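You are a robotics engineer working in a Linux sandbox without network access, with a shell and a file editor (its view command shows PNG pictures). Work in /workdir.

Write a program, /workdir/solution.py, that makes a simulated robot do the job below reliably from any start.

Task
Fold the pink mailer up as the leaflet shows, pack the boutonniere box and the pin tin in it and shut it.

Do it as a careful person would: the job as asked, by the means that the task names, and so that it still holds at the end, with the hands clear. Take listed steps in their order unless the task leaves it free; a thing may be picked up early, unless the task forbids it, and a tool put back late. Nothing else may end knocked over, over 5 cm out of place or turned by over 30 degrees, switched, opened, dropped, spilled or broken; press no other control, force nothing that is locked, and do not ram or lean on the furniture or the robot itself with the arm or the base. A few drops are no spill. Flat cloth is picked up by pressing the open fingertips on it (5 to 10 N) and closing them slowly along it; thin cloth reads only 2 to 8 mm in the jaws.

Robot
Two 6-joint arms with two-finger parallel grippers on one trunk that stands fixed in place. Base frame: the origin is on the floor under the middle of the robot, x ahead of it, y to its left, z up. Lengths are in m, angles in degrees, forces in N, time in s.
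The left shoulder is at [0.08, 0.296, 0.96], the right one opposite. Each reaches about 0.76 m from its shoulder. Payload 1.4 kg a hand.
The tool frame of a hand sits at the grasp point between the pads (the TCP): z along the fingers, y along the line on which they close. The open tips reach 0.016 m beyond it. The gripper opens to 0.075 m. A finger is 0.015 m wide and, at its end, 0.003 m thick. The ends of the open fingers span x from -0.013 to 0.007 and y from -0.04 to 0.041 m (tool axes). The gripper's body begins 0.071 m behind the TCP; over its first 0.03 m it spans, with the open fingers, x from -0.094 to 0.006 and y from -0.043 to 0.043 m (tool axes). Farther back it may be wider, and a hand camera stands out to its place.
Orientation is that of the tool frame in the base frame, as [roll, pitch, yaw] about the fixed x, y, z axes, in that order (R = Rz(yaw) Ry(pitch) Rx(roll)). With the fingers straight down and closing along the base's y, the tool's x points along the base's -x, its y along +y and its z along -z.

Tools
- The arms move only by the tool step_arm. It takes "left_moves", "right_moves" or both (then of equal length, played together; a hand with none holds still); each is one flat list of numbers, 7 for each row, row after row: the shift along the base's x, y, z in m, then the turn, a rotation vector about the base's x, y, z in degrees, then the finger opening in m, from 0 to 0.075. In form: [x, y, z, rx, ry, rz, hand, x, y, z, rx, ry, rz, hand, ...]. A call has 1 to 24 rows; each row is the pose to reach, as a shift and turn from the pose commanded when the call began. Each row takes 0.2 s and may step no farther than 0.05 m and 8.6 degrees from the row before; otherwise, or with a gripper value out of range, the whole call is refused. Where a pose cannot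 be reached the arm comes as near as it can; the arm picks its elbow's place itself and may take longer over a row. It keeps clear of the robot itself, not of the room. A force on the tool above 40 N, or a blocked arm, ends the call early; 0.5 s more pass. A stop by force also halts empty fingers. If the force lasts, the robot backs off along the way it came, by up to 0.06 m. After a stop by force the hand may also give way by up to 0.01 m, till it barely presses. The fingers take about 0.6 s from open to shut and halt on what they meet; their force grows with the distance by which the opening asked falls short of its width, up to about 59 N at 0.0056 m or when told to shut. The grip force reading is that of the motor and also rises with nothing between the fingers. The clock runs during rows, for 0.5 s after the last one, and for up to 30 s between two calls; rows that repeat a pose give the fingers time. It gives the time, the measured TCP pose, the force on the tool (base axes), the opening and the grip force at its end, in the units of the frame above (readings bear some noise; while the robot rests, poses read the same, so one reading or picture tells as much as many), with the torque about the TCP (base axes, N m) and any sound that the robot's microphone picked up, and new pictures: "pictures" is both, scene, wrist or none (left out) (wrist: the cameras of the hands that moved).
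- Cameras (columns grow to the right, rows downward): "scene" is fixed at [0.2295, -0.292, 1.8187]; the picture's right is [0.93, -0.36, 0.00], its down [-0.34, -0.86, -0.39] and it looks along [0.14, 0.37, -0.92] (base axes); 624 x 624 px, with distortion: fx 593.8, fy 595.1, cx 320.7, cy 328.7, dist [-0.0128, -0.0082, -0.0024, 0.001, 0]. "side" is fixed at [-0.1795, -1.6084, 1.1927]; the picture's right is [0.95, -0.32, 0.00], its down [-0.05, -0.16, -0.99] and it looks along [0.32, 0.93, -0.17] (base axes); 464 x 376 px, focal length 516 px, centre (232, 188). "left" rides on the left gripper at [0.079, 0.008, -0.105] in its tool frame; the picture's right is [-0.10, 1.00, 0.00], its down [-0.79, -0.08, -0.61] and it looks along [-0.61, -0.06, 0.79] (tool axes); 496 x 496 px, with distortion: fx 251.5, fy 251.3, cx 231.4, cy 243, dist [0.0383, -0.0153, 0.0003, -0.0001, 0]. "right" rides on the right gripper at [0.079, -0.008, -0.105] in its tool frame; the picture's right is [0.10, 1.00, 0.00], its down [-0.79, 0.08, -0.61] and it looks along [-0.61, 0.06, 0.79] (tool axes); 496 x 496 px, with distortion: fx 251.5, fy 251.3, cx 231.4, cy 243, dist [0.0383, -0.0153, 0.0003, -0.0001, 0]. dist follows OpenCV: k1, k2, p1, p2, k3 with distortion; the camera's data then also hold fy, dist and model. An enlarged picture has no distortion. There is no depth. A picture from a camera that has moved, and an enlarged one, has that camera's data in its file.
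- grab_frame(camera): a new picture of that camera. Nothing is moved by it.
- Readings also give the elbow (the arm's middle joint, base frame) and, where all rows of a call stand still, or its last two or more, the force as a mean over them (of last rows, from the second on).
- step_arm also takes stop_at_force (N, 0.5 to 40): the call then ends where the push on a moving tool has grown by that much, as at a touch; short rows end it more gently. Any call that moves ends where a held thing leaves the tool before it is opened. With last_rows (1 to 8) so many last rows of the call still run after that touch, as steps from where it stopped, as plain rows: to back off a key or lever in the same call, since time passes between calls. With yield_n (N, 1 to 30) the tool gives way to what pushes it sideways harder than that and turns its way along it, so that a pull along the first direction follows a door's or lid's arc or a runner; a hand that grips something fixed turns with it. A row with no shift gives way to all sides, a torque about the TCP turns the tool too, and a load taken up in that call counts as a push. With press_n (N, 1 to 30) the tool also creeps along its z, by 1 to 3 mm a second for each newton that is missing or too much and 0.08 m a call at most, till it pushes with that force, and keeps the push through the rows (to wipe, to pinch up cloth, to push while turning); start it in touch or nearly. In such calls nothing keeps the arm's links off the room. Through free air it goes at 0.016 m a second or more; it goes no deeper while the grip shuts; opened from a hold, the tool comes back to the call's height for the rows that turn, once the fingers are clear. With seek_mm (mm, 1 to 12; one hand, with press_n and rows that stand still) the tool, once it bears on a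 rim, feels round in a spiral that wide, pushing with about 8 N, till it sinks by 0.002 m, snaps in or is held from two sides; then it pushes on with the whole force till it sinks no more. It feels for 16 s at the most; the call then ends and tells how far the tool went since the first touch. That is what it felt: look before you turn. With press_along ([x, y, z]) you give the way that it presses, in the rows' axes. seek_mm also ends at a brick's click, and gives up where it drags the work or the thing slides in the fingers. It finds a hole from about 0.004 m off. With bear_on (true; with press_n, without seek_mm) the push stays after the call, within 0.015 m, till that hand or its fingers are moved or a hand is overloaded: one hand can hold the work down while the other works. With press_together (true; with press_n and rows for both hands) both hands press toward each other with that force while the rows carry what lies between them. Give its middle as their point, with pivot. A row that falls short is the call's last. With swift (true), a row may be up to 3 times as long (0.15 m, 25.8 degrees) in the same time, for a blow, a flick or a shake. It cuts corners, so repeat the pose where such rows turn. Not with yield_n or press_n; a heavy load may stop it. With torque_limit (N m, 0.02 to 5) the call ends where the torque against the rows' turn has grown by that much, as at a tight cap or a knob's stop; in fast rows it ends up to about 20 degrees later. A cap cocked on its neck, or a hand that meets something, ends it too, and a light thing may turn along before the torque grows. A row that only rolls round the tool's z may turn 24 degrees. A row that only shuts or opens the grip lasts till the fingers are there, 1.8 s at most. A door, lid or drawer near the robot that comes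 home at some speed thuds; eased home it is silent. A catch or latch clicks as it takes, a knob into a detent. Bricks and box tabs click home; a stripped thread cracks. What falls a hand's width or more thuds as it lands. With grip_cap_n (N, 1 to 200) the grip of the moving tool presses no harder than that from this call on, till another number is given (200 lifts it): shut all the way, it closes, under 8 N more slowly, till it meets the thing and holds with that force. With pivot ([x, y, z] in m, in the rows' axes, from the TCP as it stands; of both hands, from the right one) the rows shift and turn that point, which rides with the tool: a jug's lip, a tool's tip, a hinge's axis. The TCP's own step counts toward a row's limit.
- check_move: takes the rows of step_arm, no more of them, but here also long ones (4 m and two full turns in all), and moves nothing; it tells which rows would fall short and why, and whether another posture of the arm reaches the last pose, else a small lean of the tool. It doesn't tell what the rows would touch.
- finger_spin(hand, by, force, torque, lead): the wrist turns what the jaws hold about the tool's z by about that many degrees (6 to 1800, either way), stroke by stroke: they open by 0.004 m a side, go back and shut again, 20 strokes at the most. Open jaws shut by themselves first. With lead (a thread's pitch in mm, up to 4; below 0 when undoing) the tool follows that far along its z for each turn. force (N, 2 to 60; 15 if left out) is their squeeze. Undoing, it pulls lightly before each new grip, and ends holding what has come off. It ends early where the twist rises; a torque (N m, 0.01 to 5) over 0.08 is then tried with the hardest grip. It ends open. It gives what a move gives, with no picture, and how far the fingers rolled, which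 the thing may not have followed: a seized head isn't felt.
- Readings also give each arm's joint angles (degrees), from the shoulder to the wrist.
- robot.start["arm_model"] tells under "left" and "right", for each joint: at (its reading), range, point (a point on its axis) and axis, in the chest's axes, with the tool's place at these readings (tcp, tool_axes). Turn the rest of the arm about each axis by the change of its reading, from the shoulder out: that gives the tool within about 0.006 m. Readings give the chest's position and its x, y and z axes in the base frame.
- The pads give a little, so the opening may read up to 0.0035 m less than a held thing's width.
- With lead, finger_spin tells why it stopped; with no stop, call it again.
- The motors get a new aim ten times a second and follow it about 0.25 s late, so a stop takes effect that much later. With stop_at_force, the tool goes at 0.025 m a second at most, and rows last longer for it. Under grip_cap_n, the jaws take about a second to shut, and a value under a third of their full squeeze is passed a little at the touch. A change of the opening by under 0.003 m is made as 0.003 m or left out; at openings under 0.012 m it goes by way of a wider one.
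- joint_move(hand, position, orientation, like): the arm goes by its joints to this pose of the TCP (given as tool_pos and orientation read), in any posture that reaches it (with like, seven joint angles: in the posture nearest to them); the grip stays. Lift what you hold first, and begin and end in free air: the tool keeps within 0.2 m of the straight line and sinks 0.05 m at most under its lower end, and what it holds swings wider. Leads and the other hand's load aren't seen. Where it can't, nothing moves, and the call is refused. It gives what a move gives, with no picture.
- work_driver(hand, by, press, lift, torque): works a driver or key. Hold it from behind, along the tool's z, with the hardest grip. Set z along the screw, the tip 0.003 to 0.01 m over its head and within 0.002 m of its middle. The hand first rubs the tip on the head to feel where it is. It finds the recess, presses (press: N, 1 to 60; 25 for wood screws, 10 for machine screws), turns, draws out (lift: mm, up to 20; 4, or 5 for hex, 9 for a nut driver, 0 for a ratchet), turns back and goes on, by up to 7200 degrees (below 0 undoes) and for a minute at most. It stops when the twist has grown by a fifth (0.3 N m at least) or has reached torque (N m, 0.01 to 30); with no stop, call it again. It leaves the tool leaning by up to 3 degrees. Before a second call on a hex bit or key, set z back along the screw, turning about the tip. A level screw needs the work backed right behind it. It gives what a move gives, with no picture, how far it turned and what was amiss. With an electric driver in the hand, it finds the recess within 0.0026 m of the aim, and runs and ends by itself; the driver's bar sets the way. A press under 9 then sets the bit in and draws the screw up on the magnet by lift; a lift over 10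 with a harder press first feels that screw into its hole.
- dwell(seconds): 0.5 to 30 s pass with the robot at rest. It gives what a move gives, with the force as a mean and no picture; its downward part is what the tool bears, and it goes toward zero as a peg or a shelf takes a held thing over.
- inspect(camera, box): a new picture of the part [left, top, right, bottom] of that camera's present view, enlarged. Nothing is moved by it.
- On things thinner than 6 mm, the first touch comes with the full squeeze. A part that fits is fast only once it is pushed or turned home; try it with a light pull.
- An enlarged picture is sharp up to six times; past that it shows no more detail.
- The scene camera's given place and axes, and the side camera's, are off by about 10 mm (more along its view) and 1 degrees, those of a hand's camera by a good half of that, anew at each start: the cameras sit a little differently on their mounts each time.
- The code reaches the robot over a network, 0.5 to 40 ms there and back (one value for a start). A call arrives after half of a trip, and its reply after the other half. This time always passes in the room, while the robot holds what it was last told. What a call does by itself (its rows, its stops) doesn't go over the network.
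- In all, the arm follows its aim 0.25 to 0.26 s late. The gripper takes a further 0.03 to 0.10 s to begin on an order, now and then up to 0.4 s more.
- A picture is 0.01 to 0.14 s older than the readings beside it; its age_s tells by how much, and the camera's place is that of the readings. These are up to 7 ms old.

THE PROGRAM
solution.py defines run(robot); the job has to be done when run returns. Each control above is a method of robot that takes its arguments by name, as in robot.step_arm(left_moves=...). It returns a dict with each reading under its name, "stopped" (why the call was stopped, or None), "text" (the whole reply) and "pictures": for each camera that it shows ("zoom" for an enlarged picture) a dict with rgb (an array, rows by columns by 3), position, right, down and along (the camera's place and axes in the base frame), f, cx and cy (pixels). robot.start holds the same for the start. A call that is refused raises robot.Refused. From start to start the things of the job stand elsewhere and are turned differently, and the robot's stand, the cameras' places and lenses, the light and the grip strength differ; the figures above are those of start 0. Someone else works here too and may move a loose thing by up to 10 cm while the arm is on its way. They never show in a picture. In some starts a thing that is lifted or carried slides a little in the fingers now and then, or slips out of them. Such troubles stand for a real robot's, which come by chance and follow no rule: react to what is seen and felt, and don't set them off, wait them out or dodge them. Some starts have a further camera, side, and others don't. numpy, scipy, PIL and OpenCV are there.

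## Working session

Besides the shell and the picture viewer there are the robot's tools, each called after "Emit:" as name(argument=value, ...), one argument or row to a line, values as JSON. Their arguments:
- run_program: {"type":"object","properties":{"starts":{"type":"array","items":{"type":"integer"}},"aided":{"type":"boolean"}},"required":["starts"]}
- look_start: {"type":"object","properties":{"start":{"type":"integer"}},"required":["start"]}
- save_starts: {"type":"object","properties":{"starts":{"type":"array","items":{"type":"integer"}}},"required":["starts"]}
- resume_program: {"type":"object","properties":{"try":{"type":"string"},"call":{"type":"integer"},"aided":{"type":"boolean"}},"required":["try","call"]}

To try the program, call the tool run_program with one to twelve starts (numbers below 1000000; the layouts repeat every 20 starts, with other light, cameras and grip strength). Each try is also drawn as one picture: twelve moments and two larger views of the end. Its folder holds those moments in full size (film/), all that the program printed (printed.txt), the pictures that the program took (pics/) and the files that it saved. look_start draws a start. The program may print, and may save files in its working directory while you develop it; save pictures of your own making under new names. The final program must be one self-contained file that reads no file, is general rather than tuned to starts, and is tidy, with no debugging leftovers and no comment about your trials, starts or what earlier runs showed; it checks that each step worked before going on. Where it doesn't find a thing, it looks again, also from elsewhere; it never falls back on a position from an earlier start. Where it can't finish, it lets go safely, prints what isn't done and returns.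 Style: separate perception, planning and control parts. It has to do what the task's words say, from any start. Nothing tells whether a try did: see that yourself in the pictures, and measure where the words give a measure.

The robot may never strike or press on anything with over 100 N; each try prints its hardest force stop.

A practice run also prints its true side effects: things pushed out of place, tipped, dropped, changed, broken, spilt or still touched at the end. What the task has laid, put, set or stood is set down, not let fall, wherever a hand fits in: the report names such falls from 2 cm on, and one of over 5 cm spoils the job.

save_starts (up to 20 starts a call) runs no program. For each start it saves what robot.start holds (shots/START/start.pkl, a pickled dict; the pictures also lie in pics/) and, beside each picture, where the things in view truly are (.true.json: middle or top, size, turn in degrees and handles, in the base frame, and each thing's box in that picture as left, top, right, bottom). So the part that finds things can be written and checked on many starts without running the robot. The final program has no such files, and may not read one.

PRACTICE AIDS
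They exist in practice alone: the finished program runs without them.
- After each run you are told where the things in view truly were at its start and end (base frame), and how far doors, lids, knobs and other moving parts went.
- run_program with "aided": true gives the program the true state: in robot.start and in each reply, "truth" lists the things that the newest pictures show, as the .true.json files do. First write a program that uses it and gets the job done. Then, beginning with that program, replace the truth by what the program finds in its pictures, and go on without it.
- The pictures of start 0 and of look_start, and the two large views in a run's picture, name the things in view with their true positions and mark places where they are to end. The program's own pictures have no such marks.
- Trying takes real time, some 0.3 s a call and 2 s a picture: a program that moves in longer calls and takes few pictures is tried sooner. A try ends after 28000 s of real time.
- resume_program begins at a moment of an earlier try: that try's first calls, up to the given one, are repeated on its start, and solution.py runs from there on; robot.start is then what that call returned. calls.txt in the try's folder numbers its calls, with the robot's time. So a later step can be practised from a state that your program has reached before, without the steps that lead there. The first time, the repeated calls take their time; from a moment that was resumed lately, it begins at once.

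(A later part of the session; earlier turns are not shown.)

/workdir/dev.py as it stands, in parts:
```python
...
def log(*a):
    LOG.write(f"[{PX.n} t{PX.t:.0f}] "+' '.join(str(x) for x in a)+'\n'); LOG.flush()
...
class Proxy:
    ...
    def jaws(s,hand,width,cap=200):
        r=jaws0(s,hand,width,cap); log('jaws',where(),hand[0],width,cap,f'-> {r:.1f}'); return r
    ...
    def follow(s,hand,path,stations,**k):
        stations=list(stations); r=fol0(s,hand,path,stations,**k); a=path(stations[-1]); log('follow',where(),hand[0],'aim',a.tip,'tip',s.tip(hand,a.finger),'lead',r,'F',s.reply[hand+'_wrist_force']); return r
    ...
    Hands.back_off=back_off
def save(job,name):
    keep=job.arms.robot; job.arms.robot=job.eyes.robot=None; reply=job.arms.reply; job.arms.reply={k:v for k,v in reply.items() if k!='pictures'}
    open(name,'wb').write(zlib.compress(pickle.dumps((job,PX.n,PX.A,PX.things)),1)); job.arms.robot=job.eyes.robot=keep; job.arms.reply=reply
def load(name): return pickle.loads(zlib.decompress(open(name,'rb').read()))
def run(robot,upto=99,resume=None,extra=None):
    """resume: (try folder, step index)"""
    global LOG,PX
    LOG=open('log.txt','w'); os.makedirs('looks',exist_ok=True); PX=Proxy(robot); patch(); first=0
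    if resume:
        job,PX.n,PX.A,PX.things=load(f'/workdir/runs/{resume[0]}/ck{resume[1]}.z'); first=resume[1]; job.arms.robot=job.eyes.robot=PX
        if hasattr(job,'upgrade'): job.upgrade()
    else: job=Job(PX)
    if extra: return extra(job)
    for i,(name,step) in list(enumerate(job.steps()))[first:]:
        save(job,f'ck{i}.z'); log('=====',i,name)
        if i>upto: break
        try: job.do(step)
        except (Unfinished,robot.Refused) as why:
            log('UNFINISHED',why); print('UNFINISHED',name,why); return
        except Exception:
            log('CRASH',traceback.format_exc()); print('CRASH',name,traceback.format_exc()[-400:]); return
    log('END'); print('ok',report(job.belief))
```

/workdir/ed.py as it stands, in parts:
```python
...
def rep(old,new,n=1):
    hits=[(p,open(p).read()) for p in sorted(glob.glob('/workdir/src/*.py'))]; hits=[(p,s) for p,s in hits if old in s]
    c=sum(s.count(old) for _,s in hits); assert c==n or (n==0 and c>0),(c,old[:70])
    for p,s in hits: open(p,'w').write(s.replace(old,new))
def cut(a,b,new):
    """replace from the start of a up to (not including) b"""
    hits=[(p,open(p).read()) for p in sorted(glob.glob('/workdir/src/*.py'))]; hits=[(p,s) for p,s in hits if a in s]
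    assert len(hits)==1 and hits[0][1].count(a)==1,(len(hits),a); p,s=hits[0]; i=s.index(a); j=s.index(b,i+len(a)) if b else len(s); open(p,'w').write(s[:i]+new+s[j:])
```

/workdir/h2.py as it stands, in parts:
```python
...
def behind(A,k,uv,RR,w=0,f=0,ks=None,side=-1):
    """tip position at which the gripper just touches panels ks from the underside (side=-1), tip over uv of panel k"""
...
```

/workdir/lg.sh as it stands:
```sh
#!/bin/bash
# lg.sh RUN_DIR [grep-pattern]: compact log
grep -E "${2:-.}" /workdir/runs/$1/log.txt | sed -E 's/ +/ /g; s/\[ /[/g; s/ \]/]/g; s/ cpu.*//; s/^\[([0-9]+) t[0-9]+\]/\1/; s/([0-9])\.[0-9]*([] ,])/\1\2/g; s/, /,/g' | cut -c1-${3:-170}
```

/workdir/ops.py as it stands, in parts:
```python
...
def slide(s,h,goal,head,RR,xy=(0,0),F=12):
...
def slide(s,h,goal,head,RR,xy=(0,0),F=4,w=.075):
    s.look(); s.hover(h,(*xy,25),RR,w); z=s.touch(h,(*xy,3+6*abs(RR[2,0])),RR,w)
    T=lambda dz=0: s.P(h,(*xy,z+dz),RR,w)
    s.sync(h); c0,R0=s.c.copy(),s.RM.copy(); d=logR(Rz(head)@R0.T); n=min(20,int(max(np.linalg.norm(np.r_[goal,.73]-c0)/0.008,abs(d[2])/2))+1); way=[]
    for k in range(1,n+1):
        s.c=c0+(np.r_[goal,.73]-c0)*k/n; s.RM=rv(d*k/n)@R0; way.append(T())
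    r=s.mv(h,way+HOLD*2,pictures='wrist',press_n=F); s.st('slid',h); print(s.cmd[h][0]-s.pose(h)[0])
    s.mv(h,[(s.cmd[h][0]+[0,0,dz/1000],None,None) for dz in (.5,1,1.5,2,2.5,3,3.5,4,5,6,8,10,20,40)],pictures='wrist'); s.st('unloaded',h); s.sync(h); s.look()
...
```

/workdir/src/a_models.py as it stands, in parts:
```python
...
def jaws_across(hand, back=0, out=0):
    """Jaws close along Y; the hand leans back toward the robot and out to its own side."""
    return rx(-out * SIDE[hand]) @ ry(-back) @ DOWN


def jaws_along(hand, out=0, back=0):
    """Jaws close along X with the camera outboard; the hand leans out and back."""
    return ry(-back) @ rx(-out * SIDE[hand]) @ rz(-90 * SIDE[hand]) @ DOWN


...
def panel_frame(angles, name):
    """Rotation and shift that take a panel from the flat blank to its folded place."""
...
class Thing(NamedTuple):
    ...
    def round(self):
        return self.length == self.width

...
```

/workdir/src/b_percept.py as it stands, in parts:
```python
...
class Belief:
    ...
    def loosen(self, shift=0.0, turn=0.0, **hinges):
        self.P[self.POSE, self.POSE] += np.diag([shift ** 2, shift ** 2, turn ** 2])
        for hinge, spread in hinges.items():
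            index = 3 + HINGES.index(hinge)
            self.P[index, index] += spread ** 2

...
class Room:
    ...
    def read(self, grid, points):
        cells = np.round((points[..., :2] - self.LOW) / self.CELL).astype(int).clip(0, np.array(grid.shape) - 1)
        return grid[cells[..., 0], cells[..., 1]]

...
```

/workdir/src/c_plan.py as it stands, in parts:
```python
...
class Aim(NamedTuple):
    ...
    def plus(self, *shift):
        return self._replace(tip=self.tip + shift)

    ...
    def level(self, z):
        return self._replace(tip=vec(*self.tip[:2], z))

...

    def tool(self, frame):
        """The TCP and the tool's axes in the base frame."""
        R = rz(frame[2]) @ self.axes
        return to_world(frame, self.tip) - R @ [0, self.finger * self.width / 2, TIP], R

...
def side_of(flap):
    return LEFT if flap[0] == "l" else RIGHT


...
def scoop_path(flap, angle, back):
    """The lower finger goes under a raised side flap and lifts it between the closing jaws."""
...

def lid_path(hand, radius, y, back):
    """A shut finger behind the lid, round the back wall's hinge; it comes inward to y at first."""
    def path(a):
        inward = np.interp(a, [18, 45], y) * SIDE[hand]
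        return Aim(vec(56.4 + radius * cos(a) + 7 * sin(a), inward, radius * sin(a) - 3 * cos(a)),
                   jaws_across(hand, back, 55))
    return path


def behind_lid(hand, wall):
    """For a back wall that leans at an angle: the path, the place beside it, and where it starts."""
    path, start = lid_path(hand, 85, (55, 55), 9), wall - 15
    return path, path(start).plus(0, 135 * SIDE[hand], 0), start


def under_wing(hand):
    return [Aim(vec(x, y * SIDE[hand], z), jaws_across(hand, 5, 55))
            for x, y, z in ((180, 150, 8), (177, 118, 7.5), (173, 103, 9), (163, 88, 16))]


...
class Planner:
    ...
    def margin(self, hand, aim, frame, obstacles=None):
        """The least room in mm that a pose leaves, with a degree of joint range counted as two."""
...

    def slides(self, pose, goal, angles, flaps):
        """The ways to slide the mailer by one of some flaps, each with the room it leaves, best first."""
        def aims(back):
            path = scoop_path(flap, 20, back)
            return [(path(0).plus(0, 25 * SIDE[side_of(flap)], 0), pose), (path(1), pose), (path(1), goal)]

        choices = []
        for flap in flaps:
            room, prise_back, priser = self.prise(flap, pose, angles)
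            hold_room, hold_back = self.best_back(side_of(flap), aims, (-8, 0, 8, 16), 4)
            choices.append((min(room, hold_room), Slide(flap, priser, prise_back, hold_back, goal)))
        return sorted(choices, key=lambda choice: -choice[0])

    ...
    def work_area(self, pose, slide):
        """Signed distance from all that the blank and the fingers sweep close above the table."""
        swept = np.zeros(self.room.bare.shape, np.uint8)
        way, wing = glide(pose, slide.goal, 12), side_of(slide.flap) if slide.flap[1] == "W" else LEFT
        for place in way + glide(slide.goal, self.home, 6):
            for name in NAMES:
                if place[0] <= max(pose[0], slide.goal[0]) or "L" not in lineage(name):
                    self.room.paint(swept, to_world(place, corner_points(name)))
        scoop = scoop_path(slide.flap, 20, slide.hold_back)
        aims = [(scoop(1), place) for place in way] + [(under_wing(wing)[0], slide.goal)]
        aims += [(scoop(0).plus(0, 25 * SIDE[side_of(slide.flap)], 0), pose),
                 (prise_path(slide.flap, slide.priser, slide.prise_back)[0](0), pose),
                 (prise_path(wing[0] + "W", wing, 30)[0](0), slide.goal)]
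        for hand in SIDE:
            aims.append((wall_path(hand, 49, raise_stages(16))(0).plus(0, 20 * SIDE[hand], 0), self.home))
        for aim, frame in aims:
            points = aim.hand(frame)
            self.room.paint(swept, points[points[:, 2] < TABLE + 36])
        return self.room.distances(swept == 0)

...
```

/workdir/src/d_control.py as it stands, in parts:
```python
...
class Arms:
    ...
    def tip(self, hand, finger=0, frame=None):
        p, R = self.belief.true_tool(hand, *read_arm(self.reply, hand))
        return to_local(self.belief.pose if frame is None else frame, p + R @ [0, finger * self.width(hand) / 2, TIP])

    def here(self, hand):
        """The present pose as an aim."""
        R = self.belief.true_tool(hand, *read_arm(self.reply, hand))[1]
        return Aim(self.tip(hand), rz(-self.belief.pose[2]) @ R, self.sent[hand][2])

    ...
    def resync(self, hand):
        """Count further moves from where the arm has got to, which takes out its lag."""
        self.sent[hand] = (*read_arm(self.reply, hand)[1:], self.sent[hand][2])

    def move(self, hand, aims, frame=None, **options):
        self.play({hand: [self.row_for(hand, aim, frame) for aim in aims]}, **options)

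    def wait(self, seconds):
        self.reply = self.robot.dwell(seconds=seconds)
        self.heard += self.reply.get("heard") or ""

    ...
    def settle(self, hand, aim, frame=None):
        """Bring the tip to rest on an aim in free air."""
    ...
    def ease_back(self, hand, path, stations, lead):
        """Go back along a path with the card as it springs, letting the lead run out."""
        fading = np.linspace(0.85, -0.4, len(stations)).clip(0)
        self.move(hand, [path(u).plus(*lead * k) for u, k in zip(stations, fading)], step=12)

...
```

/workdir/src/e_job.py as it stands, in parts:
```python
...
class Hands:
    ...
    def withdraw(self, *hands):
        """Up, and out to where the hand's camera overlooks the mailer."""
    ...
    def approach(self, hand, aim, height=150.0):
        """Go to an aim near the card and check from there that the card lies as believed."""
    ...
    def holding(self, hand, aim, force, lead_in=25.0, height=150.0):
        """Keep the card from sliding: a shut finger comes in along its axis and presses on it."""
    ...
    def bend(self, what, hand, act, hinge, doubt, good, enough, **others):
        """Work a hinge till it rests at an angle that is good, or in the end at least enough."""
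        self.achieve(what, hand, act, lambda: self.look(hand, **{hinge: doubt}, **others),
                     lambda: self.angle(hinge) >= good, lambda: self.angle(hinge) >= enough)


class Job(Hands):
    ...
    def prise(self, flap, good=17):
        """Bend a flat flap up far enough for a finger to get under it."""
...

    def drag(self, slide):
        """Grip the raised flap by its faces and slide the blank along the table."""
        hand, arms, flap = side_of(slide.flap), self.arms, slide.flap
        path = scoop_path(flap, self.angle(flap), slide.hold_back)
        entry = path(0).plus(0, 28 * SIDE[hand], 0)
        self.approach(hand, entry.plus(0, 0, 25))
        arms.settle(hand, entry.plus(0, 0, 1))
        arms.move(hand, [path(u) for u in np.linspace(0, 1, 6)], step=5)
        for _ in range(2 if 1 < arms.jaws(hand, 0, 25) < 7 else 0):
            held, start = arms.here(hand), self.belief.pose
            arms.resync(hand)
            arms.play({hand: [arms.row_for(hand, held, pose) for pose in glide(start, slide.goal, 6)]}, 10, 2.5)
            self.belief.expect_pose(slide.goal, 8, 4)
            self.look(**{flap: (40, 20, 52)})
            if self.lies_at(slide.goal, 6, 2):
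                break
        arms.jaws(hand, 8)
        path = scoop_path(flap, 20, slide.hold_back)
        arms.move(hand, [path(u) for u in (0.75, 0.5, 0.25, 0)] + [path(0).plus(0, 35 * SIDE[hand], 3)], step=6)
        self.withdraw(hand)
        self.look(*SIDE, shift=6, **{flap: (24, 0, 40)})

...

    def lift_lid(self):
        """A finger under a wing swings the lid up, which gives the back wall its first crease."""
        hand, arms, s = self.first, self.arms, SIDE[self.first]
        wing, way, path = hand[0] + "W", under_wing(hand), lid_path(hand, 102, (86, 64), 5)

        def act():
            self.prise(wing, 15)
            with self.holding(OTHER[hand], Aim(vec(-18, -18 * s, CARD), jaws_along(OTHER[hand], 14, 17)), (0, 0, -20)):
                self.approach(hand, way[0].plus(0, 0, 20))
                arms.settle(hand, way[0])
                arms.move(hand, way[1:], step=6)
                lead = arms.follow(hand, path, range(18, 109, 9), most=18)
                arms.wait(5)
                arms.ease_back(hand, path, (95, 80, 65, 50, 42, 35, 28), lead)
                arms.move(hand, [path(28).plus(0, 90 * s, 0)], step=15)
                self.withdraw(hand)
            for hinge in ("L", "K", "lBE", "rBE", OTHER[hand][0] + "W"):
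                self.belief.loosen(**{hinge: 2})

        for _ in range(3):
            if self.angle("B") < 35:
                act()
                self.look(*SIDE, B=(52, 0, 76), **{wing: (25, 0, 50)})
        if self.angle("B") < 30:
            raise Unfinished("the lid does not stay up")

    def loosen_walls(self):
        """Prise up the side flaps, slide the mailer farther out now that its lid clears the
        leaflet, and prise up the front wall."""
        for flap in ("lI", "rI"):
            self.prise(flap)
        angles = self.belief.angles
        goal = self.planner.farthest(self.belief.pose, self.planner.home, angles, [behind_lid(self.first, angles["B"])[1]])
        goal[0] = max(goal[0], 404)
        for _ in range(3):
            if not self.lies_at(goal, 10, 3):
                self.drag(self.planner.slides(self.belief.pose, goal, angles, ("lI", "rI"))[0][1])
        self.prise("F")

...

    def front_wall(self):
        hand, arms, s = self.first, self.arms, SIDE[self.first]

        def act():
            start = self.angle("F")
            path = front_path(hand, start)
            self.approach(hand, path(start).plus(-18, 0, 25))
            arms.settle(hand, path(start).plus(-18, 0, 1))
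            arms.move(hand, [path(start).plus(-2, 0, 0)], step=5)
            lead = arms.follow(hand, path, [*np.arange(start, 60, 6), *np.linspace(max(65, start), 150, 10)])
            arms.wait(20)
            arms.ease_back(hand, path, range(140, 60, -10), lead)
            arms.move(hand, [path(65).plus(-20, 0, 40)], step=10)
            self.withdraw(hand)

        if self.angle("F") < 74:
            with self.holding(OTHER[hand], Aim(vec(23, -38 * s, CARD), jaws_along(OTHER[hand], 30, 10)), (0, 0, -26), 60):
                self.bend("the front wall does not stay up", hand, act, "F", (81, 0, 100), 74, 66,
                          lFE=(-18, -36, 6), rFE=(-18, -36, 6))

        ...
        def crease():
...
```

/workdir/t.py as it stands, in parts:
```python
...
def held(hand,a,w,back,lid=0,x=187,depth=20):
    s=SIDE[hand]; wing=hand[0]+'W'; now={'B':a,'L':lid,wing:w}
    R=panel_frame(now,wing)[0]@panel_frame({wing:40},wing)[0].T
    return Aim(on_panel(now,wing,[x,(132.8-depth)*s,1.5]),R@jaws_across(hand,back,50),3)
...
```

```bash
cd /workdir && cat ed.py && python3 - <<'E'
from ed import *
rep('''def lid_path(hand, radius, y, back):
    """A shut finger behind the lid, round the back wall's hinge; it comes inward to y at first."""
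    def path(a):
        inward = np.interp(a, [18, 45], y) * SIDE[hand]
        return Aim(vec(56.4 + radius * cos(a) + 7 * sin(a), inward, radius * sin(a) - 3 * cos(a)),
                   jaws_across(hand, back, 55))
    return path


def behind_lid(hand, wall):
    """For a back wall that leans at an angle: the path, the place beside it, and where it starts."""
    path, start = lid_path(hand, 85, (55, 55), 9), wall - 15
    return path, path(start).plus(0, 135 * SIDE[hand], 0), start


def under_wing(hand):
    return [Aim(vec(x, y * SIDE[hand], z), jaws_across(hand, 5, 55))
            for x, y, z in ((180, 150, 8), (177, 118, 7.5), (173, 103, 9), (163, 88, 16))]
''','''def lift_path(held, wing, angles):
    """The hand that holds a wing swings the lid about the back wall's hinge."""
    before = angles | {wing: 40}

    def path(a):
        return held.riding(wing, before, {"B": a, wing: np.interp(a, [25, 45, 70], [40, 56, 32])})
    return path


def behind_lid(hand, wall):
    """A shut finger behind a lid that leans at an angle, round the back wall's hinge: the path,
    the place beside the lid from which it comes in, and the angle at which it starts."""
    radius, y, back, lag = (102, 62, 5, 9) if wall < 40 else (85, 55, 9, 15)

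    def path(a):
        return Aim(vec(56.4 + radius * cos(a) + 7 * sin(a), y * SIDE[hand], radius * sin(a) - 3 * cos(a)),
                   jaws_across(hand, back, np.interp(a, [11, 17, 38], [62, 68, 55])))
    return path, path(wall - lag).plus(0, (190 - y) * SIDE[hand], 0), wall - lag
''')
rep('''    def tool(self, frame):
''','''    def riding(self, panel, before, after):
        """This aim, fixed to a panel while the hinges go from some angles to others."""
        (R0, t0), (R1, t1) = panel_frame(before, panel), panel_frame(after, panel)
        return self._replace(tip=R1 @ R0.T @ (self.tip - t0) + t1, axes=R1 @ R0.T @ self.axes)

    def tool(self, frame):
''')
rep('''[(under_wing(wing)[0], slide.goal)]''','''[(behind_lid(wing, 24)[1], slide.goal)]''')
rep('''    def slides(self, pose, goal, angles, flaps):
''','''    def lift(self, wing, pose):
        """The lean back for holding a wing, and the angle to which the wrist can then lift the lid."""
        def top(back):
            scoop = scoop_path(wing, 20, back)
            if self.margin(side_of(wing), scoop(0), pose) < 4:
                return 0
            path = lift_path(scoop(1), wing, {})
            return next((a - 5 for a in range(50, 86, 5) if self.margin(side_of(wing), path(a), pose) < 10), 85)

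        angle, back = max((top(back), back) for back in (-8, -4, 0, 6))
        return back, max(angle, 55)

    def slides(self, pose, goal, angles, flaps):
''')
cut('''    def drag(self, slide):''','''            held, start = arms.here(hand), self.belief.pose''','''    def scoop(self, flap, back):
        """Take a raised side flap by its faces. Returns whether it is in the jaws."""
        hand, arms, s = side_of(flap), self.arms, SIDE[side_of(flap)]

        def at(u, *shift):
            aim = scoop_path(flap, self.angle(flap), back)(u).plus(*shift)
            return aim.riding(PANELS[flap][0], {}, self.belief.angles)

        self.approach(hand, at(0, 0, 28 * s, 25))
        arms.settle(hand, at(0, 0, 28 * s, 1))
        arms.move(hand, [at(u, 0, 0, 0) for u in np.linspace(0, 1, 6)], step=5)
        return 1 < arms.jaws(hand, 0, 25) < 7

    def drag(self, slide):
        """Slide the mailer along the table by a flap."""
        hand, arms, flap = side_of(slide.flap), self.arms, slide.flap
        for _ in range(2 if self.scoop(flap, slide.hold_back) else 0):
''')
cut('''    def lift_lid(self):''','''    def loosen_walls(self):''','''    def swing_lid(self, top, seconds, rest):
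        """Push the lid from behind to an angle, hold it there, and let it come back to rest."""
        hand, arms = self.first, self.arms
        path, beside, start = behind_lid(hand, self.angle("B"))
        self.approach(hand, beside.level(max(beside.tip[2], 40)))
        arms.settle(hand, beside)
        arms.move(hand, [path(start)], step=10)
        lead = arms.follow(hand, path, np.linspace(start + 12, top, 10), most=28)
        arms.wait(seconds)
        arms.ease_back(hand, path, np.linspace(top - 9, rest - 22, 9), lead)
        arms.move(hand, [path(rest - 22).plus(0, 135 * SIDE[hand], 0)], step=20)
        self.withdraw(hand)

    def lift_lid(self):
        """The lid is lifted by a wing till it stays ajar, then pushed on from behind. That gives
        the back wall its first crease."""
        hand, arms, s = self.first, self.arms, SIDE[self.first]
        wing = hand[0] + "W"

        def lift():
            back, top = self.planner.lift(wing, self.belief.pose)
            if self.scoop(wing, back):
                path = lift_path(arms.here(hand), wing, self.belief.angles)
                arms.resync(hand)
                lead = arms.follow(hand, path, np.linspace(self.angle("B") + 8, top, 9), most=12)
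                arms.wait(8)
                arms.ease_back(hand, path, np.linspace(top - 9, top / 2 - 8, 5), lead)
            arms.jaws(hand, 24)
            arms.move(hand, [arms.here(hand).back(60)], step=8)
            self.withdraw(hand)
            self.belief.loosen(**dict.fromkeys(("L", "K", "lBE", "rBE", OTHER[hand][0] + "W"), 2))

        if self.angle("B") < 18:
            self.prise(wing)
        if self.angle("B") < 40:
            with self.holding(OTHER[hand], Aim(vec(-18, -18 * s, CARD), jaws_along(OTHER[hand], 14, 17)), (0, 0, -20)):
                self.bend("the lid does not stay ajar", hand, lift, "B", (27, 0, 50), 18, 14, **{wing: (32, 0, 56)})
                self.bend("the lid does not stay up", hand, lambda: self.swing_lid(108, 5, 52), "B", (52, 10, 76), 40, 34,
                          **{wing: (32, 0, 56)})

''')
cut('''        hand, arms, s = self.first, self.arms, SIDE[self.first]

        def act():
            path, beside, start = behind_lid''','''    def front_wall(self):''','''        hand, s = self.first, SIDE[self.first]
        if self.angle("B") < 78:
            with self.holding(OTHER[hand], Aim(vec(0, -143 * s, CARD), jaws_across(OTHER[hand], 15, 25)), (0, 0, -24)):
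                self.bend("the back wall does not stay up", hand, lambda: self.swing_lid(148, 8, 82), "B", (85, 40, 100),
                          78, 70, lBE=(-10, -30, 6), rBE=(-10, -30, 6))

''')
E
grep -n "under_wing\|lid_path" src/*.py; grep -n "def scoop" -A32 src/e_job.py
python3 - <<'E'
import re
s=open('/workdir/dev.py').read()
s=s.replace('''    if resume:
''','''    if robot.start.get('t',0)>0 and not resume:
        key=sig(robot.start); resume=next((os.path.basename(os.path.dirname(f)),int(re.findall(r'ck(\\d+)',f)[-1])) for f in sorted(glob.glob('/workdir/runs/*/ck*.sig')) if open(f).read()==key)
    if resume:
''')
s=s.replace('''def save(job,name):
''','''def sig(r): return f"{r['t']:.0f} {np.round(r['left_joint angles'])+0} {np.round(r['right_joint angles'])+0}"
def save(job,name):
    open(name[:-1]+'sig','w').write(sig(job.arms.reply))
''')
open('/workdir/dev.py','w').write(s)
E
python3 - <<'E'
import sys; sys.path.insert(0,'/workdir')
import dev,glob
for f in glob.glob('/workdir/runs/063*/ck*.z'):
    j=dev.load(f)[0]; open(f[:-1]+'sig','w').write(dev.sig(j.arms.reply)); print(f[-20:],dev.sig(j.arms.reply))
E
sed -n 30,36p runs/063_start3/calls.txt; sed -n 128,134p runs/063_start17/calls.txt
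```

```text
"""usage: from ed import rep"""
import glob
def rep(old,new,n=1):
    hits=[(p,open(p).read()) for p in sorted(glob.glob('/workdir/src/*.py'))]; hits=[(p,s) for p,s in hits if old in s]
    c=sum(s.count(old) for _,s in hits); assert c==n or (n==0 and c>0),(c,old[:70])
    for p,s in hits: open(p,'w').write(s.replace(old,new))
def cut(a,b,new):
    """replace from the start of a up to (not including) b"""
    hits=[(p,open(p).read()) for p in sorted(glob.glob('/workdir/src/*.py'))]; hits=[(p,s) for p,s in hits if a in s]
    assert len(hits)==1 and hits[0][1].count(a)==1,(len(hits),a); p,s=hits[0]; i=s.index(a); j=s.index(b,i+len(a)) if b else len(s); open(p,'w').write(s[:i]+new+s[j:])
333:    def scoop(self, flap, back):
334-        """Take a raised side flap by its faces. Returns whether it is in the jaws."""
335-        hand, arms, s = side_of(flap), self.arms, SIDE[side_of(flap)]
336-
337-        def at(u, *shift):
338-            aim = scoop_path(flap, self.angle(flap), back)(u).plus(*shift)
339-            return aim.riding(PANELS[flap][0], {}, self.belief.angles)
340-
341-        self.approach(hand, at(0, 0, 28 * s, 25))
342-        arms.settle(hand, at(0, 0, 28 * s, 1))
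343-        arms.move(hand, [at(u, 0, 0, 0) for u in np.linspace(0, 1, 6)], step=5)
344-        return 1 < arms.jaws(hand, 0, 25) < 7
345-
346-    def drag(self, slide):
347-        """Slide the mailer along the table by a flap."""
348-        hand, arms, flap = side_of(slide.flap), self.arms, slide.flap
349-        for _ in range(2 if self.scoop(flap, slide.hold_back) else 0):
350-            held, start = arms.here(hand), self.belief.pose
351-            arms.resync(hand)
352-            arms.play({hand: [arms.row_for(hand, held, pose) for pose in glide(start, slide.goal, 6)]}, 10, 2.5)
353-            self.belief.expect_pose(slide.goal, 8, 4)
354-            self.look(**{flap: (40, 20, 52)})
355-            if self.lies_at(slide.goal, 6, 2):
356-                break
357-        arms.jaws(hand, 8)
358-        path = scoop_path(flap, 20, slide.hold_back)
359-        arms.move(hand, [path(u) for u in (0.75, 0.5, 0.25, 0)] + [path(0).plus(0, 35 * SIDE[hand], 3)], step=6)
360-        self.withdraw(hand)
361-        self.look(*SIDE, shift=6, **{flap: (24, 0, 40)})
362-
363-    def lies_at(self, goal, shift, turn):
364-        return near_pose(self.belief.pose, goal, shift, turn)
365-
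ns/063_start17/ck0.z 0 [-38.   4.   0.  96.  80.  90. -38.] [-28.   5.   0.  92.  83.  90. -28.]
ns/063_start17/ck1.z 21 [  1.   2.   0. 118.  45.  54. -89.] [  0.   4.   0. 117.  49.  54. -92.]
ns/063_start17/ck2.z 196 [  4.   2.   0. 118.  43.  54. -86.] [ -2.   4.   0. 117.  50.  53. -94.]
uns/063_start3/ck0.z 0 [23. 24.  0. 84. 72. 90. 23.] [-35.  25.   0.  82.  72.  90. -34.]
uns/063_start3/ck1.z 22 [  2.   3.   0. 118.  47.  55. -89.] [  1.   3.   0. 118.  48.  56. -90.]
uns/063_start3/ck2.z 53 [  2.   3.   0. 118.  47.  55. -89.] [ -1.   4.   0. 117.  50.  55. -93.]
30 44.9 s step_arm
31 45.6 s step_arm
32 47.1 s step_arm
33 49.3 s step_arm
34 52.8 s step_arm
35 57.9 s step_arm
36 58.8 s step_arm
128 186.9 s step_arm
129 187.7 s step_arm
130 188.4 s step_arm
131 190.0 s step_arm
132 192.1 s step_arm
133 195.5 s step_arm
134 199.9 s step_arm
```

```bash
cd /workdir && python3 - <<'E'
s=open('/workdir/dev.py').read()
s=s.replace('''key=sig(robot.start); resume=next((os.path.basename(os.path.dirname(f)),int(re.findall(r'ck(\\d+)',f)[-1])) for f in sorted(glob.glob('/workdir/runs/*/ck*.sig')) if open(f).read()==key)''',
'''nums=lambda t:np.array(re.findall(r'-?[\\d.]+',t),float); key=nums(sig(robot.start))
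        f=min(sorted(glob.glob('/workdir/runs/*/ck*.sig')),key=lambda f:np.abs(nums(open(f).read())-key).sum()); resume=(os.path.basename(os.path.dirname(f)),int(re.findall(r'ck(\\d+)',f)[-1]))
        print('resumed',resume)''')
s=s.replace('''return f"{r['t']:.0f} {np.round(r['left_joint angles'])+0} {np.round(r['right_joint angles'])+0}"''','''return ' '.join(f'{x:.2f}' for x in [r['t'],*r['left_joint angles'],*r['right_joint angles']])''')
s=s.replace('''        save(job,f'ck{i}.z'); log('=====',i,name)''','''        if i>first or not resume: save(job,f'ck{i}.z')
        log('=====',i,name)''')
open('/workdir/dev.py','w').write(s)
E
python3 - <<'E'
import sys; sys.path.insert(0,'/workdir')
import dev,glob
for f in glob.glob('/workdir/runs/063*/ck*.z'):
    j=dev.load(f)[0]; open(f[:-1]+'sig','w').write(dev.sig(j.arms.reply))
for r in ('3','17'):
    j=dev.load(f'/workdir/runs/063_start{r}/ck2.z')[0]; print(j.first,j.planner.lift(j.first[0]+'W',j.belief.pose))
    for p in ((370,45,0),(290,-10,0),(370,-10,0)): print([j.planner.lift(w,dev.vec(*p)) for w in ('lW','rW')])
E
sed -n 1,200p mock.py | head -70
```

```text
left (6, 70)
[(6, 70), (0, 75)]
[(-8, 80), (-8, 80)]
[(-8, 85), (0, 75)]
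left (-8, 80)
[(6, 55), (6, 55)]
[(-8, 80), (-8, 80)]
[(6, 55), (6, 55)]
"""offline dry run: readings follow commands, perception believes what is expected"""
import sys; sys.path.insert(0,'/workdir')
import dev; from dev import *
import clear
from scipy.spatial.transform import Rotation as Rot
OWN=[k for k in NAMES for _ in CARD_POINTS[k]]
class Refused(Exception): pass
class Mock:
    Refused=Refused
    def __init__(s,job):
        s.job=job; s.t=0; s.n=0; s.cmd={h:list(job.arms.sent[h]) for h in SIDE}; s.q={h:read_arm(job.arms.reply,h)[0] for h in SIDE}; s.w={h:75. for h in SIDE}; s.worst={}; s.bad=0
    def reply(s):
        r={'text':'','stopped':None,'t':s.t}
        for h in SIDE:
            p,R,w=s.cmd[h]; q=np.insert(s.q[h],2,0)
            r|={h+'_tool_pos':p/1000,h+'_orientation':Rot.from_matrix(R).as_euler('xyz',degrees=True),h+'_joint angles':q,h+'_width':s.w[h]/1000,h+'_wrist_force':[0,0,0]}
        return r
    def note(s,k,v,lim,x=''):
        if v<lim:
            w=where(); d=s.worst.setdefault(w,{}); h=RIGHT if k[0]=='r' else LEFT; b=s.job.belief; p,R=b.true_tool(h,s.q[h],*s.cmd[h][:2])
            d[k]=min(d.get(k,(99,)),(round(v),tuple(to_local(b.pose,p+R[:,2]*16).round().astype(int).tolist()),x))
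    def step_arm(s,**a):
        s.n+=1; rows={h:np.array(a[h+'_moves']).reshape(-1,7) for h in SIDE if h+'_moves' in a}; c0={h:list(s.cmd[h]) for h in SIDE}; n=len(next(iter(rows.values()))); assert 1<=n<=24 and all(len(r)==n for r in rows.values())
        b=s.job.belief; w=where(); s.t+=.5+.2*n
        for i in range(n):
            for h,r in rows.items():
                p=c0[h][0]+r[i,:3]*1000; R=rotation(r[i,3:6])@c0[h][1]
                assert norm(p-s.cmd[h][0])<50 and norm(rotvec(R@s.cmd[h][1].T))<8.6,('long row',w)
                ch=b.chains[h]; s.q[h],e=min(ch.inverse(p,R,s.q[h]),ch.inverse(p,R),key=lambda t:t[1]) if s.bad else ch.inverse(p,R,s.q[h]); s.bad=max(0,s.bad-1)+20*(e>2); s.cmd[h]=[p,R,r[i,6]*1000]
                if e>2: s.note(h[0]+'IK',-e,0)
                m=np.minimum(s.q[h]-ch.limits[:,0],ch.limits[:,1]-s.q[h]); s.note(h[0]+'jt',m.min(),3,f'j{m.argmin()}={s.q[h][m.argmin()]:.0f}')
                floor=3 if re.search('drag|front_gripped|crease_tuck|latch',w) else 47 if re.search('pick|park|pack|set_down',w) else 68 if 'prise' in w else 0
                s.w[h]=max(s.cmd[h][2],floor if s.cmd[h][2]<floor else 0)
            T={h:b.true_tool(h,s.q[h],*s.cmd[h][:2]) for h in SIDE}; H={h:(T[h][0]+T[h][1][:,2]*16,T[h][1],s.w[h]) for h in SIDE}
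            if norm(H[LEFT][0]-H[RIGHT][0])<300: s.note('hands',clear.handgap(H[LEFT],H[RIGHT]),38)
            for h in rows:
                pts=H[h][0]+hand_points(s.w[h])@H[h][1].T
                s.note(h[0]+'board',clear.board(H[h][0]-[0,0,730],H[h][1],s.w[h],0),5); s.note(h[0]+'room',s.job.planner.room.clearance(pts).min(),8)
                if not re.search('pick|pack|park|set_down|draw',w) and s.stage<9:
                    for t,pl in s.job.places.items(): s.note(h[0]+t.name[:3],clear.sdf((thing_points(t,pl)-H[h][0])@H[h][1],s.w[h]).min(),8)
                if n>1 and re.search('withdraw|approach|pick|pack|park',w.split('>')[-1]):
                    g=clear.sdf((card_points(b.pose,b.angles)-H[h][0])@H[h][1],s.w[h]); s.note(h[0]+'card',g.min(),8,OWN[g.argmin()])
        r=s.reply()
        if 'latch' in w: r['heard']='click'
        return r
    def dwell(s,seconds): s.t+=seconds; return s.reply()
    def check_move(s,**a): return {'text':'ok'}
def look(s,reply,cameras,shift,doubts):
    M.looks+=len(cameras)
    for k,(a,_,_) in doubts.items(): s.belief.expect(k,a,1)
    return [None]
sl0=Job.drag
def drag(s,sl): print('  drag',sl[:4],sl.goal); sl0(s,sl)
Job.drag=drag
Eyes.look=look; Eyes.whole=lambda s,c,r:None; Belief.see=lambda s,v:1
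E.find_thing=lambda v,t,*a:M.job.places[t]
d0=Job.draw_in
def draw(s,t): d0(s,t); print('  draw',t.name); s.places[t][:2]-=[55,10]
Job.draw_in=draw
def touch(s,h,aim): s.move(h,[aim]); return aim
Arms.touch=touch
for d in sys.argv[2:]:
    job=load(d+'/ck1.z')[0]; M=Mock(job); M.looks=0; job.arms.robot=job.eyes.robot=M; print('#',d,job.belief.pose,job.planner.home,*job.places.values())
    for i,(name,step) in list(enumerate(job.steps()))[1:int(sys.argv[1])+1]:
        t=time.time(); M.worst={}; M.stage=i
        try: job.do(step)
        except Unfinished as e: print('UNFINISHED',e); break
        if i==1: print(' ',job.first,job.belief.pose,*job.places.values(),f'cpu{time.time()-t:.0f}')
        for k,v in M.worst.items():
          if not(len(v)==1 and (re.search('push_front|front_wall>act',k) and 'hands' in v or min(v.values())[0]>=5)): print('  ',i,k,' '.join(f'{a}:{b}' for a,b in v.items()))
```

Emit:
resume_program(
  try="063_start3",
  call=34,
  aided=true,
)

```text
start 3: the program ran to its end; ended at 569 s after 383 calls; force stops 0; side effects: mailer is still touched; picture: runs/064_start3/film.png
truly, at the start (base frame, m): pink mailer middle [0.357, -0.023, 0.731], turned -95.0 degrees; boutonniere box middle [0.467, -0.245, 0.742], turned 132.0 degrees; pink mailer inside top [0.361, -0.023, 0.733], turned -95.0 degrees; pin tin middle [0.489, 0.353, 0.739], turned 49.0 degrees; pink mailer left wall top middle [0.371, 0.134, 0.731], turned to 0.0 degrees (shut 90.0, open 0.0); pink mailer left inner wall middle [0.374, 0.169, 0.731], turned to 0.0 degrees (shut 90.0, open 0.0); pink mailer left outer wall middle [0.368, 0.098, 0.731], turned to -0.0 degrees (shut 90.0, open 0.0); pink mailer left front ear middle [0.279, 0.095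, 0.731], turned to -0.0 degrees (shut 90.0, open 0.0); pink mailer left back ear middle [0.454, 0.079, 0.731], turned to 0.0 degrees (shut 90.0, open 0.0); short cream rose middle [0.336, 0.383, 0.808], turned -90.0 degrees; short cream rose middle [0.246, 0.383, 0.808], turned -90.0 degrees; pink mailer front wall middle [0.269, -0.015, 0.731], turned to 0.0 degrees (shut 90.0, open 0.0); pink mailer left lid wing middle [0.542, 0.062, 0.731], turned to 0.0 degrees (shut 90.0, open 0.0); pink mailer back wall middle [0.446, -0.031, 0.731], turned to -0.0 degrees (shut 90.0, open 0.0); short red rose middle [0.336, 0.459, 0.808], turned -90.0 degrees; pink mailer lid middle [0.533, -0.038, 0.731], turned to -0.0 degrees (shut 90.0, open 0.0)
truly, at the end (base frame, m): pink mailer middle [0.383, -0.032, 0.731], turned -74.0 degrees; boutonniere box middle [0.551, -0.253, 0.742], turned 179.0 degrees; pink mailer inside top [0.387, -0.031, 0.733], turned -74.0 degrees; pin tin middle [0.489, 0.353, 0.739], turned 49.0 degrees; pink mailer back wall middle [0.445, -0.014, 0.763], turned to 76.3 degrees (shut 90.0, open 0.0); pink mailer right back ear middle [0.475, -0.12, 0.762], turned to -0.6 degrees (shut 90.0, open 0.0); pink mailer right outer wall middle [0.417, -0.148, 0.732], turned to 0.0 degrees (shut 90.0, open 0.0); pink mailer right wall top middle [0.426, -0.183, 0.732], turned to 1.2 degrees (shut 90.0, open 0.0); pink mailer front wall middle [0.299, -0.056, 0.741], turned to 17.1 degrees (shut 90.0, open 0.0); pink mailer right front ear middle [0.331, -0.162, 0.741], turned to 1.2 degrees (shut 90.0, open 0.0); pink mailer lid middle [0.493, -0.001, 0.829], turned to -37.3 degrees (shut 90.0, open 0.0); pink mailer right lid wing middle [0.521, -0.098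, 0.829], turned to 0.1 degrees (shut 90.0, open 0.0); pink mailer right inner wall middle [0.436, -0.214, 0.744], turned to 22.3 degrees (shut 90.0, open 0.0); pink mailer left back ear middle [0.414, 0.091, 0.762], turned to -1.0 degrees (shut 90.0, open 0.0); pink mailer left lid wing middle [0.459, 0.092, 0.838], turned to 28.7 degrees (shut 90.0, open 0.0); pink mailer left outer wall middle [0.35, 0.084, 0.732], turned to 0.0 degrees (shut 90.0, open 0.0)
truly, parts that move: pink mailer left wall top turns from 90 (shut) to 0 (open) degrees: 0 at the start, -1.3 to 5.7 on the way, 0.5 at the end; pink mailer left inner wall turns from 90 (shut) to 0 (open) degrees: 0 at the start, -0.1 to 44.1 on the way, 21.7 at the end; pink mailer left outer wall turns from 90 (shut) to 0 (open) degrees: -0 at the start, -1.6 to 2.4 on the way, 0 at the end; pink mailer left front ear turns from 90 (shut) to 0 (open) degrees: -0 at the start, -0 to 0.1 on the way, 0 at the end; pink mailer left back ear turns from 90 (shut) to 0 (open) degrees: 0 at the start, -10.8 to 0.2 on the way, -1 at the end; pink mailer front wall turns from 90 (shut) to 0 (open) degrees: 0 at the start, 0 to 44.1 on the way, 17.1 at the end; pink mailer left lid wing turns from 90 (shut) to 0 (open) degrees: 0 at the start, 0 to 56.4 on the way, 28.7 at the end; pink mailer back wall turns from 90 (shut) to 0 (open) degrees: -0 at the start, -0.1 to 141.8 on the way, 76.3 at the end
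resumed ('063_start3', 2)
UNFINISHED fold up the front wall the front wall does not stay up
```

```bash
cd /workdir && ./lg.sh 064_start3 . 200 | grep -v "touch "
```

```text
34 ===== 2 lift the lid
37 look prise>act>approach l [99] [355 -18 -4] d[-1 4 0]
54 look lift_lid>prise sl [99,100] [355 -18 -4] d[-1 4 0] lW=19
58 look lift_lid>holding>approach r [83] [354 -18 -4] d[-2 4 0] lW=18
70 look lift>scoop>approach l [97] [355 -18 -4] d[-1 3 0] lW=19
77 jaws lift_lid>lift>scoop l 0 25 -> 2.4
86 follow lift_lid>lift l aim [80 110 130] tip [81 110 131] lead [-5 -4 -0] F [2,-1,1]
89 jaws lift_lid>lift l 24 200 -> 24.3
93 look lift_lid sl [98,93] [354 -18 -4] d[-2 3 0] B=28 lW=27(19?!)
96 look lift_lid>swing_lid>approach l [88] [355 -18 -4] d[-1 3 0] B=28 lW=27
111 follow lift_lid>swing_lid l aim [31 62 97] tip [37 60 101] lead [-9 1 1] F [6,-1,-0]
117 look lift_lid sl [100,94] [356 -20 -5] d[-1 3 0] B=56 lW=27
121 ===== 3 loosen the walls from the table
124 look prise>act>approach l [84] [357 -20 -6] d[-2 2 0] B=55 lW=27
139 look loosen_walls>prise sl [100,86] [356 -21 -5] d[-2 3 0] B=54 lI=12 lW=27
142 look prise>act>approach l [88] [356 -21 -5] d[-2 3 0] B=54 lI=11 lW=27
159 look loosen_walls>prise sl [100,88] [356 -21 -5] d[-2 3 0] B=54 lI=20 lW=27
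163 look prise>act>approach r [79] [356 -21 -5] d[-2 3 0] B=54 lI=20 lW=27
180 look loosen_walls>prise sr [100,83] [355 -23 -5] d[-2 3 0] B=54 lI=20 lW=27
183 look prise>act>approach r [79] [355 -23 -5] d[-2 3 0] B=54 lI=20 lW=27
201 look loosen_walls>prise sr [100,82] [355 -23 -5] d[-2 3 0] B=54 lI=20 lW=27 rI=12
204 look prise>act>approach r [82] [355 -22 -5] d[-2 3 0] B=53 lI=20 lW=27 rI=12
220 look loosen_walls>prise sr [100,86] [355 -22 -5] d[-2 3 0] B=53 lI=20 lW=27 rI=22
224 look drag>scoop>approach l [93] [355 -21 -5] d[-2 3 0] B=53 lI=20 lW=27 rI=22
229 jaws loosen_walls>drag>scoop l 0 25 -> 2.4
231 look loosen_walls>drag s [94] [422 -14 -0] d[-2 4 0] B=52 lT=-0(5) lI=40(32!) lW=27 rI=22
232 jaws loosen_walls>drag l 8 200 -> 8.7
237 look loosen_walls>drag slr [95,99,97] [423 -15 -0] d[-2 4 0] B=52 lI=26(23) lW=27 rI=22
240 look prise>act>approach r [91] [423 -15 -0] d[-2 4 0] B=52 lI=26(23) lW=27 rI=22
254 look loosen_walls>prise sr [95,99] [424 -15 -0] d[-2 4 0] F=7 B=51 lI=25(22) lW=27 rI=22
257 look prise>act>approach r [99] [423 -15 -0] d[-2 4 0] F=7 B=51 lI=25(22) lW=27 rI=22
277 look loosen_walls>prise sr [93,100] [423 -16 -0] d[-2 4 0] F=19 B=51 lI=24(22) lW=27 rI=23
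278 ===== 4 fold up the back wall
281 look back_wall>holding>approach r [99] [423 -16 -0] d[-3 4 0] F=19 B=51 lI=24(22) lW=27 rI=22
295 look back_wall>swing_lid>approach l [96] [424 -16 -0] d[-2 3 0] F=19 B=51 lI=24(22) lW=26 rI=22
310 follow back_wall>swing_lid l aim [-12 55 47] tip [-18 51 45] lead [-20 -2 -6] F [2,3,6]
317 look back_wall sl [8,14] [67,70] [401 -21 8] d[-2 4 0] F=17 B=57(76!) L=0(-36!) lBE=5(0?) lI=24(22) lW=26 rBE=5(-0) rI=23
321 look back_wall>swing_lid>approach l [25] [66,25] [401 -21 8] d[-2 4 0] F=17 B=57(76!) L=0(-36?!) lBE=5(-1!) lI=24(22) lW=26 rBE=5(-0) rI=23
334 follow back_wall>swing_lid l aim [-12 55 47] tip [-19 52 46] lead [-20 3 -6] F [3,4,4]
341 look back_wall sl [9,14] [82,44] [380 -28 16] d[-1 4 0] F=17 B=101(77!) L=1(-36?!) lI=23 lW=26(29) rBE=-28(-1!) rI=23
345 ===== 5 fold up the front wall
348 look front_wall>holding>approach r [52] [380 -28 16] d[-2 3 0] F=17 B=101(76!) L=1(-37!) lI=23 lW=26(29) rBE=-28(-1!) rI=23
361 look front_wall>act>approach l [67] [379 -29 16] d[-4 3 0] F=16 B=101(76!) L=0(-37!) lI=23 lW=26(29?) rBE=-28(-1!) rI=24(22)
362 NOTE None | ft hand out of reach,approached as far as the arm can: row 1 (row 1: the arm would meet the robot's body; short by 0 m and 0 degrees) front_wall>act
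363 NOTE None | eft hand out of reach,approached as far as the arm can: row 1 (row 1: the arm would meet the robot's body; short by 0 m and 1 degrees) front_wall>act
364 NOTE None | ft hand out of reach,approached as far as the arm can: row 1 (row 1: the arm would meet the robot's body; short by 0 m and 1 degrees) front_wall>act
365 NOTE None | ft hand out of reach,approached as far as the arm can: row 1 (row 1: the arm would meet the robot's body; short by 0 m and 0 degrees) front_wall>act
366 NOTE None | ft hand out of reach,approached as far as the arm can: row 1 (row 1: the arm would meet the robot's body; short by 0 m and 1 degrees) front_wall>act
367 NOTE None | ft hand out of reach,approached as far as the arm can: row 1 (row 1: the arm would meet the robot's body; short by 0 m and 1 degrees) front_wall>act
368 NOTE None | ft hand out of reach,approached as far as the arm can: row 1 (row 1: the arm would meet the robot's body; short by 0 m and 0 degrees) front_wall>act
369 NOTE None | ft hand out of reach,approached as far as the arm can: row 1 (row 1: the arm would meet the robot's body; short by 0 m and 1 degrees) front_wall>act
370 NOTE None | ft hand out of reach,approached as far as the arm can: row 1 (row 1: the arm would meet the robot's body; short by 0 m and 1 degrees) front_wall>act
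371 NOTE None | ft hand out of reach,approached as far as the arm can: row 1 (row 1: the arm would meet the robot's body; short by 0 m and 0 degrees) front_wall>act
372 NOTE None | ft hand out of reach,approached as far as the arm can: row 1 (row 1: the arm would meet the robot's body; short by 0 m and 1 degrees) front_wall>act
373 NOTE None | ft hand out of reach,approached as far as the arm can: row 1 (row 1: the arm would meet the robot's body; short by 0 m and 1 degrees) front_wall>act
373 BACK OFF ('left',) front_wall something is in the way
374 NOTE None | ft hand out of reach,approached as far as the arm can: row 1 (row 1: the arm would meet the robot's body; short by 0 m and 1 degrees) front_wall>back_off
375 NOTE None | ft hand out of reach,approached as far as the arm can: row 1 (row 1: the arm would meet the robot's body; short by 0 m and 1 degrees) front_wall>back_off
376 NOTE None | ft hand out of reach,approached as far as the arm can: row 1 (row 1: the arm would meet the robot's body; short by 0 m and 1 degrees) front_wall>back_off
380 look front_wall sl [64,53] [380 -28 16] d[-2 4 0] F=16 B=102(76!) L=0(-37!) lI=22 lW=26(29) rFE=3 rBE=-28(-1!) rI=25(22)
383 look front_wall>act>approach l [75] [380 -28 16] d[-2 4 0] F=16 B=102(76!) L=0(-37!) lI=22 lW=26(29?) rBE=-28(-1!) rI=25(22)
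384 NOTE None | ft hand out of reach,approached as far as the arm can: row 1 (row 1: the arm would meet the robot's body; short by 0 m and 0 degrees) front_wall>act
385 NOTE None | ft hand out of reach,approached as far as the arm can: row 1 (row 1: the arm would meet the robot's body; short by 0 m and 1 degrees) front_wall>act
386 NOTE None | ft hand out of reach,approached as far as the arm can: row 1 (row 1: the arm would meet the robot's body; short by 0 m and 1 degrees) front_wall>act
387 NOTE None | ft hand out of reach,approached as far as the arm can: row 1 (row 1: the arm would meet the robot's body; short by 0 m and 0 degrees) front_wall>act
388 NOTE None | ft hand out of reach,approached as far as the arm can: row 1 (row 1: the arm would meet the robot's body; short by 0 m and 1 degrees) front_wall>act
389 NOTE None | ft hand out of reach,approached as far as the arm can: row 1 (row 1: the arm would meet the robot's body; short by 0 m and 0 degrees) front_wall>act
390 NOTE None | ft hand out of reach,approached as far as the arm can: row 1 (row 1: the arm would meet the robot's body; short by 0 m and 1 degrees) front_wall>act
391 NOTE None | ft hand out of reach,approached as far as the arm can: row 1 (row 1: the arm would meet the robot's body; short by 0 m and 0 degrees) front_wall>act
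392 NOTE None | ft hand out of reach,approached as far as the arm can: row 1 (row 1: the arm would meet the robot's body; short by 0 m and 1 degrees) front_wall>act
392 BACK OFF ('left',) front_wall something is in the way
393 NOTE None | ft hand out of reach,approached as far as the arm can: row 1 (row 1: the arm would meet the robot's body; short by 0 m and 0 degrees) front_wall>back_off
394 NOTE None | ft hand out of reach,approached as far as the arm can: row 1 (row 1: the arm would meet the robot's body; short by 0 m and 1 degrees) front_wall>back_off
395 NOTE None | ft hand out of reach,approached as far as the arm can: row 1 (row 1: the arm would meet the robot's body; short by 0 m and 0 degrees) front_wall>back_off
399 look front_wall sl [64,53] [380 -27 16] d[-2 4 0] F=17 B=102(76!) L=0(-37!) lI=22 lW=26(29) rFE=3(1) rBE=-28(-1!) rI=25(22)
402 look front_wall>act>approach l [75] [380 -27 16] d[-2 4 0] F=17 B=102(76!) L=0(-37!) lI=22 lW=26(29?) rBE=-28(-1!) rI=25(22)
403 NOTE None | eft hand out of reach,approached as far as the arm can: row 2 (row 2: the arm would meet the robot's body; short by 0 m and 0 degrees) front_wall>act
404 NOTE None | ft hand out of reach,approached as far as the arm can: row 1 (row 1: the arm would meet the robot's body; short by 0 m and 1 degrees) front_wall>act
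405 NOTE None | ft hand out of reach,approached as far as the arm can: row 1 (row 1: the arm would meet the robot's body; short by 0 m and 0 degrees) front_wall>act
406 NOTE None | ft hand out of reach,approached as far as the arm can: row 1 (row 1: the arm would meet the robot's body; short by 0 m and 0 degrees) front_wall>act
407 NOTE None | ft hand out of reach,approached as far as the arm can: row 1 (row 1: the arm would meet the robot's body; short by 0 m and 0 degrees) front_wall>act
408 NOTE None | ft hand out of reach,approached as far as the arm can: row 1 (row 1: the arm would meet the robot's body; short by 0 m and 0 degrees) front_wall>act
409 NOTE None | ft hand out of reach,approached as far as the arm can: row 1 (row 1: the arm would meet the robot's body; short by 0 m and 0 degrees) front_wall>act
410 NOTE None | ft hand out of reach,approached as far as the arm can: row 1 (row 1: the arm would meet the robot's body; short by 0 m and 0 degrees) front_wall>act
410 BACK OFF ('left',) front_wall something is in the way
411 NOTE None | ft hand out of reach,approached as far as the arm can: row 1 (row 1: the arm would meet the robot's body; short by 0 m and 0 degrees) front_wall>back_off
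412 NOTE None | ft hand out of reach,approached as far as the arm can: row 1 (row 1: the arm would meet the robot's body; short by 0 m and 0 degrees) front_wall>back_off
413 NOTE None | ft hand out of reach,approached as far as the arm can: row 1 (row 1: the arm would meet the robot's body; short by 0 m and 0 degrees) front_wall>back_off
417 look front_wall sl [63,54] [380 -27 16] d[-2 4 0] F=17 B=102(76!) L=0(-37!) lI=22 lW=26(29) rBE=-28(-1!) rI=25(22)
417 UNFINISHED the front wall does not stay up
```

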